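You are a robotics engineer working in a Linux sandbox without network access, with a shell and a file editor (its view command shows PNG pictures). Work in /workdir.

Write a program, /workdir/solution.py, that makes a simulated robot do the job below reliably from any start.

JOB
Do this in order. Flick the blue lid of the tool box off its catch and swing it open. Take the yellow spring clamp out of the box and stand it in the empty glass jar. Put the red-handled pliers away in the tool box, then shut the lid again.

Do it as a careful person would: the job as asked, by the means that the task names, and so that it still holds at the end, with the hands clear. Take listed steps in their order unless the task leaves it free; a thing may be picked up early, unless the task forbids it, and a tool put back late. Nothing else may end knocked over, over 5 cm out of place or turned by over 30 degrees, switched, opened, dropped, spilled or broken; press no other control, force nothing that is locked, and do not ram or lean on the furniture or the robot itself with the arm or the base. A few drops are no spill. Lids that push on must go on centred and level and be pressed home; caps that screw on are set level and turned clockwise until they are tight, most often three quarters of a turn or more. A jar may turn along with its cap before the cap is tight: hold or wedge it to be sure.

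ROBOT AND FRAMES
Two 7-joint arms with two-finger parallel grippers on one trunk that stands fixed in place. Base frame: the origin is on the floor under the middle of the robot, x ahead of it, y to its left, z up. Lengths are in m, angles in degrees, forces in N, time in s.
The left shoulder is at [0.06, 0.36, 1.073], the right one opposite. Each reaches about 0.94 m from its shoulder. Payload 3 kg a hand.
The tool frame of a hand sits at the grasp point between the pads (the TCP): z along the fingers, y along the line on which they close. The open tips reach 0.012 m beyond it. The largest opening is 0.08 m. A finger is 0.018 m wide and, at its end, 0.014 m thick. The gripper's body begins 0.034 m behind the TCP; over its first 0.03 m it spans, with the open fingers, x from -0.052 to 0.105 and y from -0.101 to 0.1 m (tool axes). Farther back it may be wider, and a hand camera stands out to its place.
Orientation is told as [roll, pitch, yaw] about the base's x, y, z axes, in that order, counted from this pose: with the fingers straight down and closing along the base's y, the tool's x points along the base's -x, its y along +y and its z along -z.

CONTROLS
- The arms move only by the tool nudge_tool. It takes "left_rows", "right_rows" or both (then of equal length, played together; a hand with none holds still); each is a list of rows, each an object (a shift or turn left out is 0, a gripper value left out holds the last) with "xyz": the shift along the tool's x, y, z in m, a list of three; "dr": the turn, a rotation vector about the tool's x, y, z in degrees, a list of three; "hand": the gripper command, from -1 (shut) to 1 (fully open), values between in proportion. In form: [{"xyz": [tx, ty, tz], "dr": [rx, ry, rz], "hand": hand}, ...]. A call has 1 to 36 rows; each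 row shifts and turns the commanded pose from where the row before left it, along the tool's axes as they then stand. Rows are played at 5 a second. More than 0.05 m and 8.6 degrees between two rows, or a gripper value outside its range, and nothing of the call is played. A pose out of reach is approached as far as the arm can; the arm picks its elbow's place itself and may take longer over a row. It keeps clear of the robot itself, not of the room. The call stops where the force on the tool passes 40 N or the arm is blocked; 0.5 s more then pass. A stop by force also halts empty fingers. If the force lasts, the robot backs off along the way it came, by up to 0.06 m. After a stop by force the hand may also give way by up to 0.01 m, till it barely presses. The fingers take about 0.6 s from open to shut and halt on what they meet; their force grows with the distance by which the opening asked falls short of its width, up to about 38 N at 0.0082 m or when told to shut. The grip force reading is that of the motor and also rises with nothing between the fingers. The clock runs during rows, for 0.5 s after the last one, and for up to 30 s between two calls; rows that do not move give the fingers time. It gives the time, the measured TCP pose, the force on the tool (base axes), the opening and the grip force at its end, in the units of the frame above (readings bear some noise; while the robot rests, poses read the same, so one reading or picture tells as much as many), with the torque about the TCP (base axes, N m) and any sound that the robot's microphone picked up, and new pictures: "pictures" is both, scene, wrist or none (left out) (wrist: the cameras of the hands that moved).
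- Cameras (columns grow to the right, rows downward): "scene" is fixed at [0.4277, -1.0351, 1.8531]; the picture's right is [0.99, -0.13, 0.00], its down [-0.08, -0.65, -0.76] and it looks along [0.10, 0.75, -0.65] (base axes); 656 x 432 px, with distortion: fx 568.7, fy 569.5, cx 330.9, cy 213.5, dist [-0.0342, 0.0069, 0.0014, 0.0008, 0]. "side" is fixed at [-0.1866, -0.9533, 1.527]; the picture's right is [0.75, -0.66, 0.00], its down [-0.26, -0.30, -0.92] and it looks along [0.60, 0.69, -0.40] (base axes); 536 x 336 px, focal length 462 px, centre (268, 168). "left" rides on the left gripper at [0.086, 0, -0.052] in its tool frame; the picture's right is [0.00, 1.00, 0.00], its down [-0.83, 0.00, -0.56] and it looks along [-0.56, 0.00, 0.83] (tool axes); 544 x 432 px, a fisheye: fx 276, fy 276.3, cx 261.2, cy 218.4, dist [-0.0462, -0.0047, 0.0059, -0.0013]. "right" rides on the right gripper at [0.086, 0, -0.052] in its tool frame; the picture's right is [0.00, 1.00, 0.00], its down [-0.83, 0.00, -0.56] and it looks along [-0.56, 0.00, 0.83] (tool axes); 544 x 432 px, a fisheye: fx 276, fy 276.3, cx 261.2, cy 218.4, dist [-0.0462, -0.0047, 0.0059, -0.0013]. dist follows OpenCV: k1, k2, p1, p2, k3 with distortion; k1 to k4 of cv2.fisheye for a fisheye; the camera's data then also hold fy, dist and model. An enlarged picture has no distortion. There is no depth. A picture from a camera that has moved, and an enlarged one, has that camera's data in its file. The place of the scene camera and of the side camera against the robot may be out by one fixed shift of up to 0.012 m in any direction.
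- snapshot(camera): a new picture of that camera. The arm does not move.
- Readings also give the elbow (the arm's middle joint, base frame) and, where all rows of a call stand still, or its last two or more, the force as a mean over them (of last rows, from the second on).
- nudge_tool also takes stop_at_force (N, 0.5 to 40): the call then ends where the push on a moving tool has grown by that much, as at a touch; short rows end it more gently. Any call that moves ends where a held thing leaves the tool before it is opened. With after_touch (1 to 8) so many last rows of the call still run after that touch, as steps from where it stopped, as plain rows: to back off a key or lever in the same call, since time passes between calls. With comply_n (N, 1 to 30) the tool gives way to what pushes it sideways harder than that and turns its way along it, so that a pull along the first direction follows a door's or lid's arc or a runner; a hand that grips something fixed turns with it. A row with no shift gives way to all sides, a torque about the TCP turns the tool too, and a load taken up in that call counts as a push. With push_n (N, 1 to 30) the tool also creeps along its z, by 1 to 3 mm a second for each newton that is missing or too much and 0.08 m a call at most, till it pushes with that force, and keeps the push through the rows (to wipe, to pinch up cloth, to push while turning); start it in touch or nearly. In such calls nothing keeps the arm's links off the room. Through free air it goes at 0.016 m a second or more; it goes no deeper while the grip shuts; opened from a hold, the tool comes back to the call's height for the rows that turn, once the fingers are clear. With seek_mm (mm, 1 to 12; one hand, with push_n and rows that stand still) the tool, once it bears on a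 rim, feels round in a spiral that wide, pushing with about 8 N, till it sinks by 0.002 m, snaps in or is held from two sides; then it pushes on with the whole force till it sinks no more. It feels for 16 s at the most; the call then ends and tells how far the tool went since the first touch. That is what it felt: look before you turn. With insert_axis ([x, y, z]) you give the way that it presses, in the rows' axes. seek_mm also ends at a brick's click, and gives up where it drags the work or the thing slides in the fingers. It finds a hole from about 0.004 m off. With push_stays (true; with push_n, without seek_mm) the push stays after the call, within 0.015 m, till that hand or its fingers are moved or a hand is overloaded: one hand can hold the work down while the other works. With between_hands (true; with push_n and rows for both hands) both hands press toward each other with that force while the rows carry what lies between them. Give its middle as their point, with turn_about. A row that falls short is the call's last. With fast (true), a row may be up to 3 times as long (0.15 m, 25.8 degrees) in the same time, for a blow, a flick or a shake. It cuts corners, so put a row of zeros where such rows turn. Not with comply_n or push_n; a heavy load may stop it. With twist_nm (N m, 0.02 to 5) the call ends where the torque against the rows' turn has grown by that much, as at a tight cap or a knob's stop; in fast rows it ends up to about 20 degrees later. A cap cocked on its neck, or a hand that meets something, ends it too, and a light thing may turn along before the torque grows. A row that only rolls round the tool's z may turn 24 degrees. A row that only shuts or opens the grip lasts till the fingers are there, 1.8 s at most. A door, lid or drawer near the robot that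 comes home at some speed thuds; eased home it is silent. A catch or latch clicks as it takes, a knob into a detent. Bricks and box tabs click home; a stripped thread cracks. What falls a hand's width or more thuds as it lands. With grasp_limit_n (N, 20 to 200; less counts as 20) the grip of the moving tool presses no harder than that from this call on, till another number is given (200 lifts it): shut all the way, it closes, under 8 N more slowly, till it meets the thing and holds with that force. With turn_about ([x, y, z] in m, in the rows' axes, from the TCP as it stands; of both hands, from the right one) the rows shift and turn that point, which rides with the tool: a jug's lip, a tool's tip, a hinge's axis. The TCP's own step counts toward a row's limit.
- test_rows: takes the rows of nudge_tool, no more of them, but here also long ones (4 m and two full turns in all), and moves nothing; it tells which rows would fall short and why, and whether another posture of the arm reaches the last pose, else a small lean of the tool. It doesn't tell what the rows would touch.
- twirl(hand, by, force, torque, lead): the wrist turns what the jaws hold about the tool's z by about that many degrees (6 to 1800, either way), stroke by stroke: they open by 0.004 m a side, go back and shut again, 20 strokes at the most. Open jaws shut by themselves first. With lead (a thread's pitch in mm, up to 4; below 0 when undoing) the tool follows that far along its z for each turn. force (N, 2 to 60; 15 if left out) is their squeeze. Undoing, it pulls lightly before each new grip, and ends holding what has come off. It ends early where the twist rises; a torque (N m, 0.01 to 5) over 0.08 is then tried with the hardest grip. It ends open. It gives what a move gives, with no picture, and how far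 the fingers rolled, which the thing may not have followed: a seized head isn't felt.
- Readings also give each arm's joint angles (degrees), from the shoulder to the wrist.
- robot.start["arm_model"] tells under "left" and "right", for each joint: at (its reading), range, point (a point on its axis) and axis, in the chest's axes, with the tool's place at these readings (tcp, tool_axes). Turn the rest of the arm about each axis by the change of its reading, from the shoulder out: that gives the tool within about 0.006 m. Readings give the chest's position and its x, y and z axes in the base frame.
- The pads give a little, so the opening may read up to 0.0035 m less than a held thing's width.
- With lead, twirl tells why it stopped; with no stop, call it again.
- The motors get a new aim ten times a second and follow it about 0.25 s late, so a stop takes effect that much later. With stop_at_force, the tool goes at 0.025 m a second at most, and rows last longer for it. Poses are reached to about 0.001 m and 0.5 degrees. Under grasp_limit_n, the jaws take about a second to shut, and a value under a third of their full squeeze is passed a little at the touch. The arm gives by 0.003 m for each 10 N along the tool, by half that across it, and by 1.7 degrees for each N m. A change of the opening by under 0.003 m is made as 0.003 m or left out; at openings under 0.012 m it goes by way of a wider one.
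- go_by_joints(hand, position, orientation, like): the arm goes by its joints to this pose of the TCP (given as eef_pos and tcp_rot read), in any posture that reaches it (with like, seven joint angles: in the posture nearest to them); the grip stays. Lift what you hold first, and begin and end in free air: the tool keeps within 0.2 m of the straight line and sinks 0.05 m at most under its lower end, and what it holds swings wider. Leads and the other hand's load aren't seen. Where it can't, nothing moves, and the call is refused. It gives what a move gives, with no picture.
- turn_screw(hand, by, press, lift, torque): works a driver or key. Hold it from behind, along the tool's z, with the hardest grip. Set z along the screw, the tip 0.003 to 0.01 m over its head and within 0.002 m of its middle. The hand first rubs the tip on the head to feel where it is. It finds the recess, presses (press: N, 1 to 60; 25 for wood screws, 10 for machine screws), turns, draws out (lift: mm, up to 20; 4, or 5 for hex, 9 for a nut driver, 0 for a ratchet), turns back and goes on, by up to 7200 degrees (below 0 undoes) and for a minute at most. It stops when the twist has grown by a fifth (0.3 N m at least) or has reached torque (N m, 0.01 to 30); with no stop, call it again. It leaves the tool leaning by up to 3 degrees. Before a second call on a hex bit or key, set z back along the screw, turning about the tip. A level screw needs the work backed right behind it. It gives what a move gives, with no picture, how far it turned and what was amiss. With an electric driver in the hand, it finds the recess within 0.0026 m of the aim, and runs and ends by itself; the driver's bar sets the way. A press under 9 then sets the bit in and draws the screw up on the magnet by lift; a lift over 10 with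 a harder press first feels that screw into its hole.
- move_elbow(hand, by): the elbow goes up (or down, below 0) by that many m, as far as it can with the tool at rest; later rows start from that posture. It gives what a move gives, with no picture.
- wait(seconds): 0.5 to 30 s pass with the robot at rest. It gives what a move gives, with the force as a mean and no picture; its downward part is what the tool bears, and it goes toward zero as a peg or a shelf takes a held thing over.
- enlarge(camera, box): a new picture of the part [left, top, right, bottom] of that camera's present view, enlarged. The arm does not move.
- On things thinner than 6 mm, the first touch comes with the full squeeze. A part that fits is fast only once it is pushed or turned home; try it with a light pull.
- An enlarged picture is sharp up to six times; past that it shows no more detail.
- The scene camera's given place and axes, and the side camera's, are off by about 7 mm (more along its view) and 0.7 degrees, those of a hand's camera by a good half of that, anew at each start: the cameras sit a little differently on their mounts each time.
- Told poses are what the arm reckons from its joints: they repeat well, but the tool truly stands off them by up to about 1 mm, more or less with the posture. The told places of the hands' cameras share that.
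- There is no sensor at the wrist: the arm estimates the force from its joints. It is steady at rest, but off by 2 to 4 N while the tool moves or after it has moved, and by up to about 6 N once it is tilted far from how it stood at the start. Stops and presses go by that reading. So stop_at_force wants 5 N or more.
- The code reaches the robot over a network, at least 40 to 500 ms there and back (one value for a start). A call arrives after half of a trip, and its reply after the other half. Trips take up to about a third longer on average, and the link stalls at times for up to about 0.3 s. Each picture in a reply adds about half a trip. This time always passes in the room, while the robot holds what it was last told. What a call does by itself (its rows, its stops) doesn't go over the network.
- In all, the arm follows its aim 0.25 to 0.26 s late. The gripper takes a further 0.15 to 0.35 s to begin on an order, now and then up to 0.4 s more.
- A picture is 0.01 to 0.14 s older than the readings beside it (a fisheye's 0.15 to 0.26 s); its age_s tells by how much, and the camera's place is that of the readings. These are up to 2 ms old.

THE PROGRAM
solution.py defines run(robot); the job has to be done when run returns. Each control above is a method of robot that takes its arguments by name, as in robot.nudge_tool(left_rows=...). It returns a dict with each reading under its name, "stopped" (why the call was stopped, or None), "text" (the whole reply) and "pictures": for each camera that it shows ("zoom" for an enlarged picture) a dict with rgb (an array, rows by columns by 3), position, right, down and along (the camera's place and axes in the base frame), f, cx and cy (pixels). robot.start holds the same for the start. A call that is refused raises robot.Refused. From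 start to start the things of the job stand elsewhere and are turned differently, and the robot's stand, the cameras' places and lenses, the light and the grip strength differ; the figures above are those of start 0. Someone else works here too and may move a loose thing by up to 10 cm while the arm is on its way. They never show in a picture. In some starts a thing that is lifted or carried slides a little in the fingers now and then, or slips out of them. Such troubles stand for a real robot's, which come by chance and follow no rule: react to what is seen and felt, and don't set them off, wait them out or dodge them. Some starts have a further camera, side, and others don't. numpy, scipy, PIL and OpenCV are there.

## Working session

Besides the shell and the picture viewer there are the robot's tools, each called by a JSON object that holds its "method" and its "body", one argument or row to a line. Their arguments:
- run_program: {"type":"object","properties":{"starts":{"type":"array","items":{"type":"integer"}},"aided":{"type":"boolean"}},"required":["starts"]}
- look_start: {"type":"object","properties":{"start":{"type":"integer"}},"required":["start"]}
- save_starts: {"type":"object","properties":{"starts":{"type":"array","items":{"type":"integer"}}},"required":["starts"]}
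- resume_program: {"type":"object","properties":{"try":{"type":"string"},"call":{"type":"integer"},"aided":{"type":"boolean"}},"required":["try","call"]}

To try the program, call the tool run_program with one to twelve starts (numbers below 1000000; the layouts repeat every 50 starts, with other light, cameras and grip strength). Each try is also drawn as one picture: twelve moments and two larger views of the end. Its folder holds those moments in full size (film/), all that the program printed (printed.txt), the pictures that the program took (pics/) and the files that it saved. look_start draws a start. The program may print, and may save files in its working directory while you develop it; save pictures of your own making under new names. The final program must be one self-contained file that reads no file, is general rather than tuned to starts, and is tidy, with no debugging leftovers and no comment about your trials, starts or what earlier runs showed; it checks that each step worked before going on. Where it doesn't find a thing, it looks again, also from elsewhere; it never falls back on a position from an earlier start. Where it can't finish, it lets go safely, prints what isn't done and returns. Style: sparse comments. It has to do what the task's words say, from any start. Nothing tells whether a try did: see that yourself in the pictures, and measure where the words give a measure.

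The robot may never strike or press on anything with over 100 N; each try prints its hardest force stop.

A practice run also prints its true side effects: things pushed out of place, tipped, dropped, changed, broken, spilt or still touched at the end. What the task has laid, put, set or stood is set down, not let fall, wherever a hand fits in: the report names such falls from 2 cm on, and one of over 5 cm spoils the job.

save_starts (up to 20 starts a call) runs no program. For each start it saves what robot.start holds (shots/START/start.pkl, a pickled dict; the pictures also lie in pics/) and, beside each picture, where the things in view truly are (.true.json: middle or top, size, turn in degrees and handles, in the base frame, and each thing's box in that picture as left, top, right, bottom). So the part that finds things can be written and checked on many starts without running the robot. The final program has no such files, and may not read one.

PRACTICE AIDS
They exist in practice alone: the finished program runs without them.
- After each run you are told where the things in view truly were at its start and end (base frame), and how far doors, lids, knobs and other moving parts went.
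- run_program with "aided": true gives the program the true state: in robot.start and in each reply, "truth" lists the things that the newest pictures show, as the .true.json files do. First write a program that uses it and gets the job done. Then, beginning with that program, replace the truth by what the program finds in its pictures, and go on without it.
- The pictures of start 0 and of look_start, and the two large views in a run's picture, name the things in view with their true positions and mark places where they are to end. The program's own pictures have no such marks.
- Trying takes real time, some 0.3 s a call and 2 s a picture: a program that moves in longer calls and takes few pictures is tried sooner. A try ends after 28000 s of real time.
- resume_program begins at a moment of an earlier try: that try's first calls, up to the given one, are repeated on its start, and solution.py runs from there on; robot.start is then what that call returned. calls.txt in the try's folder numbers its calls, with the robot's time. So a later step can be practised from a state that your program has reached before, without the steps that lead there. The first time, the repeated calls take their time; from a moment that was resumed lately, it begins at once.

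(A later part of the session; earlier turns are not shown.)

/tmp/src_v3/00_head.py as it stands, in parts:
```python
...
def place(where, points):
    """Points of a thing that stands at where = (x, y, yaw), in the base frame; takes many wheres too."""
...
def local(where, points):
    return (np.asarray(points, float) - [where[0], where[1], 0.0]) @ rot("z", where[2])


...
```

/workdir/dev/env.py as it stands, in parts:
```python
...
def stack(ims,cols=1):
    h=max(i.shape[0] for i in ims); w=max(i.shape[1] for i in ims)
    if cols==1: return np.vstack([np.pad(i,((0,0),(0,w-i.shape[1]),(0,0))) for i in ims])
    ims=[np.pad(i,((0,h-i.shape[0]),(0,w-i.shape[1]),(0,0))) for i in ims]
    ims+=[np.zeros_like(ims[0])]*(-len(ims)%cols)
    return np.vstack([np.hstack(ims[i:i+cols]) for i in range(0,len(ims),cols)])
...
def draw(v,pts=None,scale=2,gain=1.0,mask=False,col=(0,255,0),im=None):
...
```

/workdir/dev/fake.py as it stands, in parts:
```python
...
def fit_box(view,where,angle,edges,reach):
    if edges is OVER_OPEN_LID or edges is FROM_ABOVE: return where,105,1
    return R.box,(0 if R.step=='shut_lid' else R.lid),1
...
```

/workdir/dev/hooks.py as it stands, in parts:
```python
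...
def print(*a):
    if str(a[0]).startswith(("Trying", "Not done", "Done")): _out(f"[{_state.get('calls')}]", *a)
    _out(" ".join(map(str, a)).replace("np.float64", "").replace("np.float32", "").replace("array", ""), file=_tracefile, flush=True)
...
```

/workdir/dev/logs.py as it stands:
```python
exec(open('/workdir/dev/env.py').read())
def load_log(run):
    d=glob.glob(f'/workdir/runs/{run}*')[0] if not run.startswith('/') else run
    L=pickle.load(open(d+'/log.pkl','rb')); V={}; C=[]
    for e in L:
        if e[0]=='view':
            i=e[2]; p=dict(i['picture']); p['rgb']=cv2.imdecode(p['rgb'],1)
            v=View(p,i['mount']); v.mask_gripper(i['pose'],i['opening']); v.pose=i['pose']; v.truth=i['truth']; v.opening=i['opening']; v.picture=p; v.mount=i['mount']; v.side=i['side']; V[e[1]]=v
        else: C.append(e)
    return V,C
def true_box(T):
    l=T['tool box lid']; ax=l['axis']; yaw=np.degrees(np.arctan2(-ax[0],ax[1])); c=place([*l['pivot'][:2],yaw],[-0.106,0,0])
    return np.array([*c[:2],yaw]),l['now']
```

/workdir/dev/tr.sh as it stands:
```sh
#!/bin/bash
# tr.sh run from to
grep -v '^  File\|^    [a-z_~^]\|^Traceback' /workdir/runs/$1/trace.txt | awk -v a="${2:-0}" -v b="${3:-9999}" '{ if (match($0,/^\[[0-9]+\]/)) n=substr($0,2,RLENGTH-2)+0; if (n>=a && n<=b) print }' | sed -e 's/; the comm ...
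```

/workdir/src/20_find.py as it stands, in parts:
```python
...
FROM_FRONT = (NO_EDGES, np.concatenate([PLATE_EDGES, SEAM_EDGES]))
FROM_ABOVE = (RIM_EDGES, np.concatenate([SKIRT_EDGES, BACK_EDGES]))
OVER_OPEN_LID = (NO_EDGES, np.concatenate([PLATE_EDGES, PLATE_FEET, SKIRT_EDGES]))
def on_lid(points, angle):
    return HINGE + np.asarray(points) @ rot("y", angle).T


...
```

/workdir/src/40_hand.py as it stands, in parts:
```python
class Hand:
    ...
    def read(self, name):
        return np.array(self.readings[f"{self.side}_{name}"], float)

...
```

```bash
cd /workdir && W=250 dev/tr.sh 031_start22 76 88; echo; W=280 dev/tr.sh 031_start7 80 92; cat > dev/boxcheck.py <<'E'
exec(open('/workdir/dev/logs.py').read())
import os
KIND={len(FROM_FRONT[1]):'front',len(FROM_ABOVE[1]):'above',len(OVER_OPEN_LID[1]):'over'}
for run in sys.argv[1:]:
    V,C=load_log(os.path.abspath(run))
    for e in C:
        if e[0]!='fit_box': continue
        v=V[e[1]]; where,angle,edges,reach=e[2]
        kind='above' if len(edges[0]) else 'front' if len(edges[1])==len(FROM_FRONT[1]) else 'over'
        t=true_box(v.truth) if 'tool box lid' in v.truth else None
        err='' if t is None else f"err {(local(t[0],[*e[3][0][:2],0])[:2]*1000).round(1)} {e[3][0][2]-t[0][2]:.1f} lid {e[3][1]-t[1]:.1f}"
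        print(run[-11:],e[1],kind,reach,'agree %.2f'%e[3][2],err)
E
python3 dev/boxcheck.py runs/031_* runs/030_* | grep -v 'front.*agree 0.[789]\|front.*agree 1'
```

```text
[76] nudge left t=164.6 [0.724, 0.0523, 0.8504] [0.0, -0.2, 43.1] F [-2.5, 1.8, -2.1] op 0.0485 26.3 q [-116, -69, 118, 76, 61, 70, 42]
[77] nudge left t=165.9 [0.724, 0.0525, 0.8376] [-0.1, -0.1, 43.0] F [-3.6, 1.8, 1.9] op 0.0485 26.1 q [-116, -70, 119, 76, 61, 69, 42]
[78] nudge left t=168.9 [0.7238, 0.0524, 0.8378] [0.0, -0.1, 43.0] F [-1.0, 2.0, -0.3] op 0.0645 0.1 q [-116, -70, 119, 76, 61, 69, 42]
[79] nudge left t=172.3 [0.7241, 0.0534, 1.0285] [0.0, -0.1, 43.1] F [-2.0, -0.6, -0.7] op 0.0645 0.2 q [-116, -58, 110, 69, 53, 85, 45]
[80] look left lid: [0.893, 0.053, 1.037] now=104.7; pliers: [0.726, 0.045, 0.832] yaw=43.0 tilt=1 foot=[0.822, 0.841]
 > find_lying 21 ['pliers'] (([ 0.7224, 0.0536, 43. ]), (0.96455675))
== shut_lid
== lower_lid
[81] go_by left t=177.8 [0.6493, 0.0072, 1.2034] [11.0, -16.4, -3.8] F [0.5, 0.9, -0.5] op 0.0645 0.1 q [-93, -42, 101, 77, 27, 79, 13]
[82] go_by left t=179.6 [0.5925, 0.0105, 1.3145] [31.3, -11.3, -49.9] F [-1.3, 1.5, -0.9] op 0.0645 0.2 q [-70, -26, 92, 85, 1, 72, -19]
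[83] go_by left t=181.4 [0.5783, 0.0063, 1.3341] [39.4, 13.8, -90.5] F [-2.7, 0.7, 0.1] op 0.0645 0.1 q [-47, -8, 84, 92, -27, 66, -50]
[84] go_by left t=183.4 [0.7084, 0.0733, 1.3682] [36.3, 27.6, -124.2] F [-1.7, 1.0, -0.8] op 0.0645 0.1 q [-23, 14, 59, 80, -40, 57, -91]
[85] go_by left t=185.4 [0.8349, 0.0533, 1.1821] [0.0, 43.2, -179.0] F [-1.1, 0.5, 0.0] op 0.0645 0.0 q [0, 39, 37, 67, -54, 48, -130]
 travel left [ -1. 39. 39. 67. -56. 49. -130.] True
[86] nudge left t=187.0 [0.835, 0.0536, 1.1823] [-0.2, 42.8, -179.0] F [-1.5, 2.2, 1.1] op 0.08 0.1 q [0, 39, 37, 67, -54, 49, -131]
[87] look left 
 > fit_box 22 [] (([ 0.7157, 0.0557, -1.0145]), (103.7088185528546), (0.4166666666666667))
[88] nudge left t=188.8 [0.8823, 0.0527, 1.1831] [0.1, 43.7, 178.9] F [-0.7, 1.8, -1.3] op 0.08 0.1 q [6, 52, 36, 45, -53, 53, -141]

[80] nudge left t=157.6 [0.6711, -0.0005, 1.0257] [0.0, -0.9, 40.4] F [-0.6, 0.7, 0.4] op 0.0641 0.0 q [65, 40, -47, 80, 29, 72, 56]
[81] look left pliers: [0.677, -0.008, 0.832] yaw=40.0 tilt=1 foot=[0.822, 0.841]; box: [0.667, -0.001, 0.881] yaw=-90.0 tilt=0 foot=[0.82, 0.943]
 > find_lying 21 ['pliers'] (([ 0.6732, -0.0004, 39.625 ]), (0.91990185))
== shut_lid
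== lower_lid
[82] go_by left t=161.9 [0.6009, 0.1153, 1.0455] [12.4, 19.3, 52.4] F [0.9, 0.5, 0.1] op 0.0641 0.1 q [36, 21, -19, 93, 20, 86, 63]
[83] go_by left t=163.7 [0.493, 0.1916, 1.1255] [24.3, 21.0, 58.1] F [0.4, -0.2, 0.3] op 0.0641 0.0 q [12, 2, 4, 106, 12, 101, 69]
[84] go_by left t=165.3 [0.4336, 0.2603, 1.2516] [8.2, 13.8, 49.5] F [-1.2, -0.6, 1.0] op 0.0641 0.0 q [-2, -21, 10, 112, 10, 103, 56]
[85] go_by left t=167.0 [0.3395, 0.3004, 1.3301] [-0.2, 0.0, 45.2] F [0.0, 0.3, -0.5] op 0.0641 0.0 q [-12, -45, 13, 118, 9, 106, 44]
 travel left [-13. -45. 13. 118. 9. 106. 44.] True
[86] nudge right t=172.9 [0.7842, 0.0004, 1.1802] [-0.1, 42.7, -179.8] F [-0.2, 0.7, 1.3] op 0.08 0.0 q [0, 35, 42, 74, -58, 50, -123]
 travel right [ -2. 36. 45. 74. -61. 51. -123.] True
[87] look right 
 > fit_box 22 [] (([ 0.6617, 0.0036, -1.1015]), (105.09248076703736), (0.4166666666666667))
[88] nudge right t=174.5 [0.833, 0.0003, 1.1804] [-0.2, 42.7, 178.8] F [-0.8, 0.4, 0.0] op 0.08 0.0 q [7, 46, 39, 56, -59, 55, -129]
[89] nudge right t=176.4 [0.8275, -0.0002, 1.161] [0.1, 43.1, 179.1] F [1.5, -1.0, 5.1] op 0.08 0.1 q [5, 44, 39, 62, -60, 52, -126]
[90] nudge right t=178.2 [0.8265, 0.0005, 1.1608] [0.2, 43.1, 179.2] F [0.6, -0.4, 5.8] op 0.0694 43.8 q [5, 44, 39, 62, -60, 52, -126]
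[91] nudge right t=179.8 [0.8052, 0.0014, 1.1617] [-0.3, 45.1, 178.6] F [-1.1, -0.9, 0.7] op 0.0 32.8 q [3, 38, 38, 71, -62, 48, -120] stopped in row 4 (right hand): the held thing left the tool
[92] nudge right t=181.7 [0.8054, 0.0011, 1.1621] [-0.3, 45.1, 178.6] F [-1.3, -1.4, 0.8] op 0.0797 0.1 q [3, 38, 38, 71, -62, 48, -120]
031_start10 6 over 0.028 agree 0.62 err [3.9 0.4] -0.1 lid -1.9
031_start10 7 above 0.028 agree 0.93 err [2.4 2.2] 0.1 lid 0.9
031_start10 19 above 0.028 agree 0.78 err [-1.7 -0.6] -0.1 lid 0.9
031_start10 24 above 0.028 agree 0.65 err [-1.4 -0.3] 0.0 lid 0.8
031_start10 27 over 0.028 agree 0.54 err [2.1 0.4] 0.1 lid -0.8
031_start22 6 over 0.028 agree 0.39 err [-3.1  6.1] -1.8 lid -0.6
031_start22 7 above 0.028 agree 0.78 err [0.4 2.7] 0.2 lid 1.2
031_start22 19 above 0.028 agree 0.82 err [0.4 0.9] 0.4 lid 0.4
031_start22 22 over 0.028 agree 0.42 err [-2.3  4.8] -1.6 lid -1.0
031_start22 23 front 0.028 agree 0.11 err [11.6 66. ] -7.7 lid -103.7
031_start22 23 front 0.11 agree 0.43 err [-44.5  48.3] 2.3 lid -103.7
031_start22 24 front 0.028 agree 0.38 err [-59.8  50.4] 4.7 lid -103.9
031_start22 25 front 0.028 agree 0.30 err [-64.8  48.1] 5.0 lid -103.9
031_start22 25 front 0.11 agree 0.30 err [ -5.2 140.2] 8.9 lid -102.5
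031_start22 25 above 0.028 agree 0.56 err [2.8 2.8] -0.2 lid 0.1
031_start22 26 front 0.028 agree 0.30 err [-24.6 -17.8] 7.7 lid -103.6
031_start22 26 front 0.11 agree 0.19 err [-69.1  -2.9] 11.9 lid -101.8
031_start22 26 above 0.028 agree 0.56 err [4.1 0.9] 0.2 lid -0.0
031_start22 27 over 0.028 agree 0.48 err [-2.4 -0.2] 0.1 lid 0.2
/031_start4 7 over 0.028 agree 0.51 err [4.1 3.3] 0.3 lid -2.0
/031_start4 8 above 0.028 agree 0.60 err [-0.2  2.2] 0.3 lid 0.5
/031_start4 20 above 0.028 agree 0.73 err [-0.1  2.2] 0.6 lid 0.1
/031_start4 23 over 0.028 agree 0.53 err [5.1 0.6] 0.5 lid -1.8
/031_start5 6 front 0.028 agree 0.66 err [-0.7 -0.5] -0.4 lid 0.1
/031_start5 7 over 0.028 agree 0.62 err [2. 2.] -0.4 lid -0.9
/031_start5 8 above 0.028 agree 0.82 err [0.5 0.8] -0.1 lid -0.0
/031_start5 20 above 0.028 agree 0.70 err [-0.3  1.5] 0.4 lid 0.0
/031_start5 23 over 0.028 agree 0.54 err [0.4 2.7] -0.3 lid -0.5
/031_start6 5 front 0.028 agree 0.59 err [-0.2 -2.6] 0.2 lid 0.2
/031_start6 6 over 0.028 agree 0.58 err [ 1.  -0.5] 0.2 lid -0.7
/031_start6 7 above 0.028 agree 0.73 err [0.4 1.9] 0.5 lid 1.0
/031_start6 19 above 0.028 agree 0.81 err [1.1 2. ] 0.3 lid 0.9
/031_start6 27 above 0.028 agree 0.67 err [0.7 1.7] 0.3 lid 0.9
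/031_start6 30 over 0.028 agree 0.58 err [2.8 1.2] -0.2 lid -1.1
/031_start7 4 front 0.028 agree 0.64 err [-0.3 -1.2] -0.4 lid -0.0
/031_start7 5 front 0.028 agree 0.54 err [ 0.4 -1.3] -0.3 lid -0.0
/031_start7 6 over 0.028 agree 0.57 err [ 3.  -0.5] -0.4 lid -1.2
/031_start7 7 above 0.028 agree 0.70 err [-1.2  2.2] 0.2 lid 0.0
/031_start7 19 above 0.028 agree 0.78 err [0.8 0.1] -0.3 lid 0.0
/031_start7 22 over 0.028 agree 0.42 err [-5.3  4.7] -1.7 lid 0.1
/031_start7 23 front 0.028 agree 0.38 err [-32.1  27. ] -0.4 lid -105.0
/031_start7 24 front 0.028 agree 0.38 err [-54.8  44.2] 3.7 lid -102.2
/031_start7 25 front 0.028 agree 0.36 err [-62.   45.3] 4.5 lid -102.4
/031_start7 26 front 0.028 agree 0.23 err [-38.8  70.6] 4.1 lid -99.8
/031_start7 26 front 0.11 agree 0.32 err [-10.8 119. ] 5.4 lid -102.4
/031_start7 26 above 0.028 agree 0.64 err [1.5 6.2] -0.8 lid 0.1
/031_start7 27 front 0.028 agree 0.30 err [-15.   11.6] -4.7 lid -104.8
/031_start7 27 front 0.11 agree 0.27 err [-0.2 80.9] -13.2 lid -103.4
/031_start7 27 above 0.028 agree 0.61 err [3.3 2.6] 0.1 lid -0.0
/031_start7 28 over 0.028 agree 0.62 err [1.1 1.8] 0.2 lid -1.1
/031_start8 5 front 0.028 agree 0.59 err [-0.7 -0.6] -0.5 lid 0.0
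/031_start8 6 over 0.028 agree 0.62 err [1.6 2.2] -0.4 lid -1.3
/031_start8 7 above 0.028 agree 0.87 err [-0.5  1.7] -0.4 lid -0.0
/031_start8 19 above 0.028 agree 0.77 err [0.4 2.6] 0.2 lid 0.0
/031_start8 22 over 0.028 agree 0.62 err [1.6 1.5] -0.4 lid -1.1
/031_start9 4 front 0.028 agree 0.64 err [1.5 0.1] 0.3 lid -0.0
/031_start9 5 front 0.028 agree 0.54 err [ 0.9 -0.2] 0.0 lid -0.0
/031_start9 6 over 0.028 agree 0.53 err [2.4 1.4] -0.4 lid -0.7
/031_start9 7 above 0.028 agree 0.72 err [-0.1  2.1] 0.1 lid 1.2
/031_start9 19 above 0.028 agree 0.70 err [2.5 0.9] -0.2 lid 0.9
/031_start9 22 over 0.028 agree 0.60 err [0.8 0.4] 0.3 lid -0.9
/030_start1 5 front 0.028 agree 0.57 err [-0.3 -0.6] 0.3 lid 0.1
/030_start1 6 over 0.028 agree 0.49 err [-0.2  0.8] -0.0 lid -0.4
/030_start1 7 above 0.028 agree 0.84 err [-0.   2.6] 0.1 lid 1.4
/030_start1 19 above 0.028 agree 0.76 err [-1.   2.8] -0.1 lid 1.4
/030_start1 22 over 0.028 agree 0.64 err [4.2 1.9] 0.1 lid -1.7
/030_start2 6 over 0.028 agree 0.60 err [2.8 0.4] 0.3 lid -1.3
/030_start2 7 above 0.028 agree 0.89 err [0.1 0.2] 0.5 lid 0.7
/030_start2 22 above 0.028 agree 0.85 err [1.1 0.5] -0.3 lid 0.6
/030_start2 25 over 0.028 agree 0.67 err [2.9 0.7] -0.3 lid -1.2
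030_start22 6 over 0.028 agree 0.43 err [-4.5  4.2] -1.5 lid -0.3
030_start22 7 above 0.028 agree 0.77 err [-0.1  2.1] 0.2 lid 1.4
030_start22 15 above 0.028 agree 0.73 err [-0.4  2.7] 0.3 lid 1.3
030_start22 23 above 0.028 agree 0.75 err [-0.4  1.6] 0.2 lid 1.3
030_start22 31 above 0.028 agree 0.75 err [-0.1  0.9] 0.4 lid 1.3
030_start22 39 above 0.028 agree 0.73 err [-0.   2.3] 0.2 lid 1.3
030_start22 47 above 0.028 agree 0.69 err [0. 2.] 0.2 lid 1.3
/030_start3 6 over 0.028 agree 0.58 err [1.9 1.1] 0.0 lid -1.1
/030_start3 7 above 0.028 agree 0.81 err [-1.   1.1] 0.3 lid 1.3
/030_start3 19 above 0.028 agree 0.71 err [0.7 2.5] 0.1 lid 1.3
/030_start3 22 over 0.028 agree 0.51 err [1.2 1. ] 0.1 lid -1.0
030_start43 5 front 0.028 agree 0.64 err [-0.9  1. ] 0.3 lid 0.1
030_start43 6 front 0.028 agree 0.68 err [-1.4  1.6] 0.2 lid 0.1
030_start43 7 over 0.028 agree 0.54 err [ 2.4 -0.5] 0.2 lid -1.1
030_start43 8 above 0.028 agree 0.85 err [0.2 0.5] 0.0 lid 1.6
030_start43 20 above 0.028 agree 0.78 err [0.5 1.4] 0.0 lid 1.6
030_start43 25 above 0.028 agree 0.75 err [0.3 1.6] 0.1 lid 1.6
030_start43 28 over 0.028 agree 0.60 err [1.9 1.7] 0.2 lid -1.0
030_start45 6 over 0.028 agree 0.53 err [0.9 2.2] -0.2 lid -0.8
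030_start45 7 above 0.028 agree 0.75 err [ 1.2 -1.3] -0.0 lid 1.0
030_start45 22 above 0.028 agree 0.76 err [0.8 2.3] -0.1 lid 0.9
030_start45 25 over 0.028 agree 0.57 err [ 0.4 -0.7] -0.1 lid -0.8
```

```bash
cd /workdir && cat > /tmp/v7.py <<'E'
exec(open('/workdir/dev/logs.py').read())
ims=[]
for run,tag in (('031_start22',22),('031_start7',22),('031_start7',28),('031_start22',27)):
    V,C=load_log('/workdir/runs/'+run); v=V[tag]
    e=[e for e in C if e[0]=='fit_box' and e[1]==tag][0]; t=true_box(v.truth)
    pts=lambda w,a:place(w,on_lid(OVER_OPEN_LID[1][:,0],a))
    im=draw(v,pts(*t),scale=2); im=draw(v,pts(*e[3][:2]),scale=2,col=(0,0,255),im=im); ims.append(im)
    print(run,tag,e[2][:2],t,e[3])
cv2.imwrite('/tmp/a.png',stack(ims,2))
E
python3 /tmp/v7.py
```

```text
031_start22 22 [array([0.7184, 0.0518, 0.9905]), 105.0] (array([0.718 , 0.0509, 0.5729]), 104.7) (array([ 0.7157,  0.0557, -1.0145]), np.float64(103.7088185528546), np.float64(0.4166666666666667))
031_start7 22 [array([ 0.6678, -0.001 ,  0.2947]), 105.0] (array([ 0.667 , -0.0011,  0.5729]), 105.0) (array([ 0.6617,  0.0036, -1.1015]), np.float64(105.09248076703736), np.float64(0.4166666666666667))
031_start7 28 [array([ 0.6703, -0.0014,  0.0818]), 105.0] (array([ 0.667, -0.004, -0.   ]), 105.0) (array([ 0.6681, -0.0022,  0.178 ]), np.float64(103.91636137505188), np.float64(0.625))
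031_start22 27 [array([0.721 , 0.0209, 0.7485]), 105.0] (array([0.717 , 0.0199, 0.5729]), 105.0) (array([0.7146, 0.0197, 0.6866]), np.float64(105.23162098766203), np.float64(0.47761194029850745))
```

View /tmp/a.png

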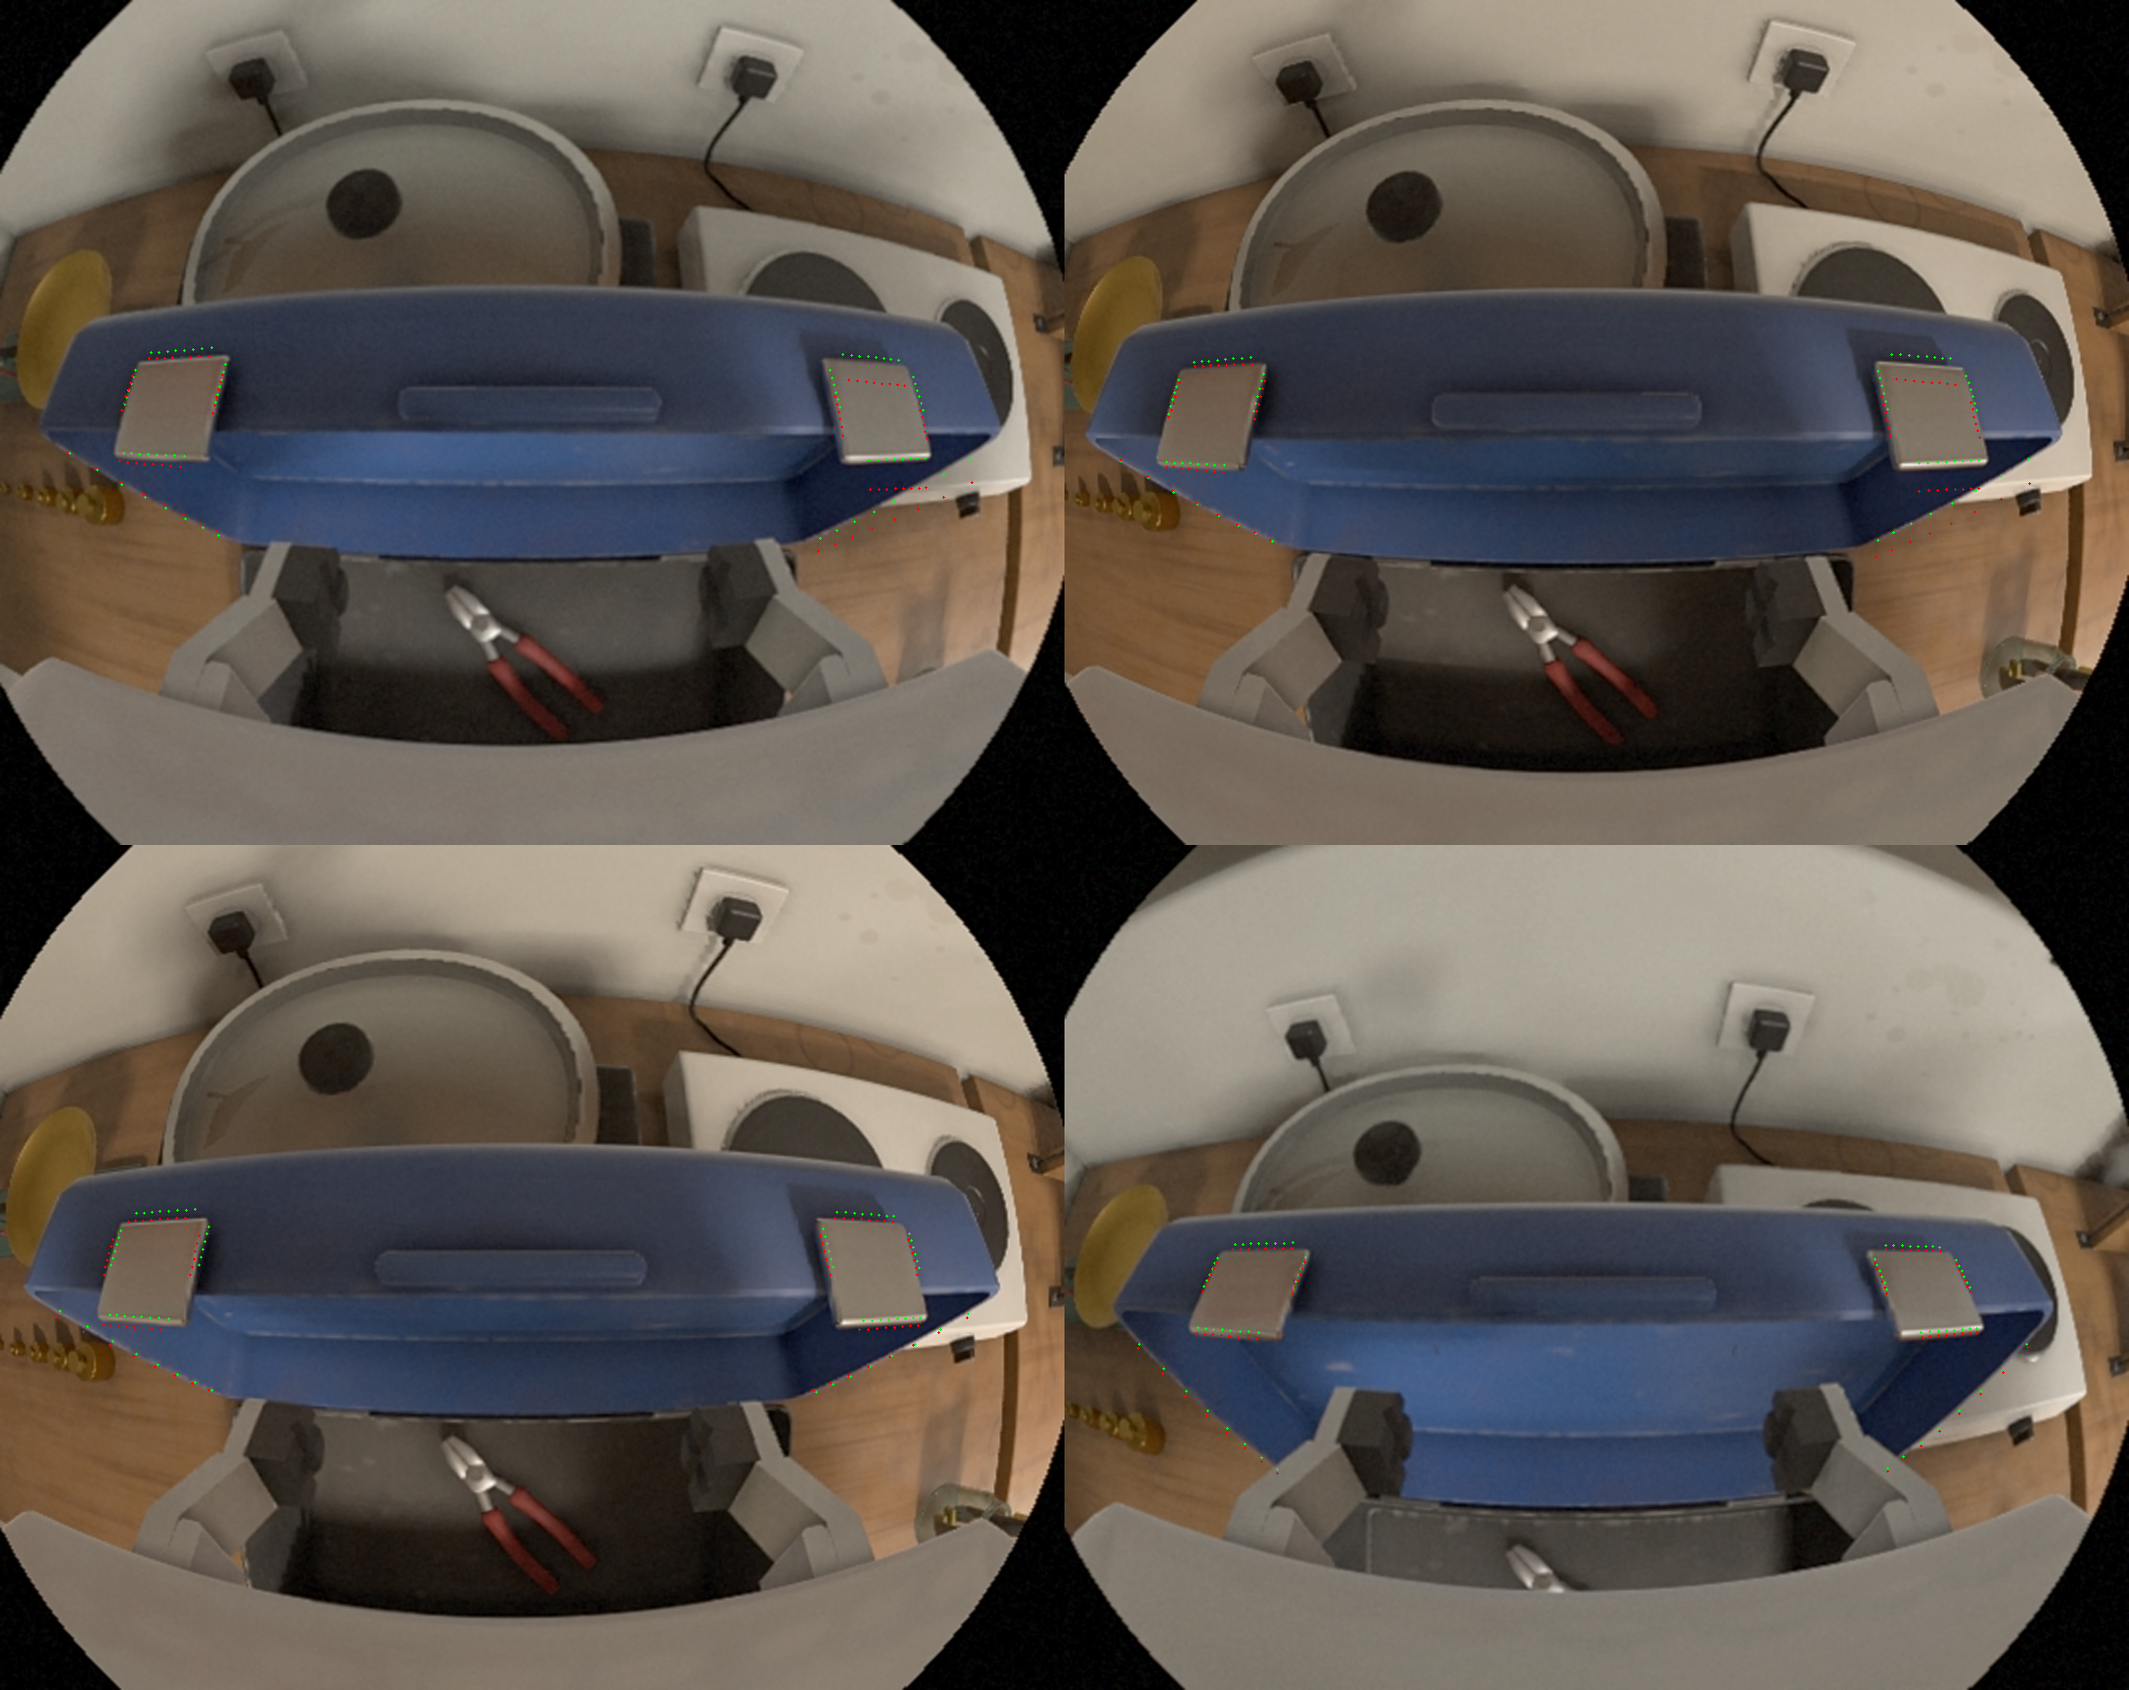

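```bash
cd /workdir && cat > dev/boxdata.py <<'E'
exec(open('/workdir/dev/logs.py').read())
import os
def box_views(pattern='0[23]*'):
    out=[]
    for d in sorted(glob.glob(f'/workdir/runs/{pattern}/log.pkl')):
        d=os.path.dirname(d)
        if int(os.path.basename(d)[:3])<23: continue
        V,C=load_log(d); seen=set()
        for e in C:
            if e[0]!='fit_box' or e[1] in seen: continue
            v=V[e[1]]
            if 'tool box lid' not in v.truth: continue
            seen.add(e[1]); where,angle,edges,reach=e[2]; t=true_box(v.truth)
            kind='above' if len(edges[0]) else 'front' if angle<50 else 'over'
            if kind=='front' and t[1]>50: kind='frontopen'
            out.append(dict(name=os.path.basename(d)+f':{e[1]}',view=v,kind=kind,where=where,angle=angle,true=t,agree=e[3][2]))
    return out
E
cat > /tmp/v8.py <<'E'
exec(open('/workdir/dev/boxdata.py').read())
B=box_views()
import collections; print(collections.Counter(b['kind'] for b in B))
F=sorted([b for b in B if b['kind']=='front'],key=lambda b:b['agree'])
ims=[]
for b in F[:2]+[F[len(F)//2],F[-1]]+[b for b in B if b['kind']=='frontopen'][:2]:
    v=b['view']; print(b['name'],b['agree'],b['true'])
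    w,a,_=fit_box(v,b['true'][0],1.0,FROM_FRONT,0.028 if b['kind']=='front' else 0.11)
    ims.append(draw(v,place(w,on_lid(FROM_FRONT[1][:,0],a)),scale=2)[150:750])
cv2.imwrite('/tmp/a.png',stack(ims,2))
E
python3 /tmp/v8.py
```

```text
Counter({'front': 87, 'above': 67, 'over': 39, 'frontopen': 9})
028_start45:5 0.48214285714285715 (array([ 0.683,  0.   , -0.   ]), 2.2)
023_start43:2 0.5 (array([  0.519,  -0.448, -45.   ]), 1.9)
030_start45:3 0.7857142857142857 (array([ 0.68,  0.  , -0.  ]), -0.0)
031_start22:3 1.0 (array([ 0.73,  0.05, -0.  ]), -0.0)
031_start22:23 0.10714285714285714 (array([0.717 , 0.0199, 0.5729]), 105.0)
031_start22:24 0.375 (array([0.717 , 0.0199, 0.5729]), 105.0)
```

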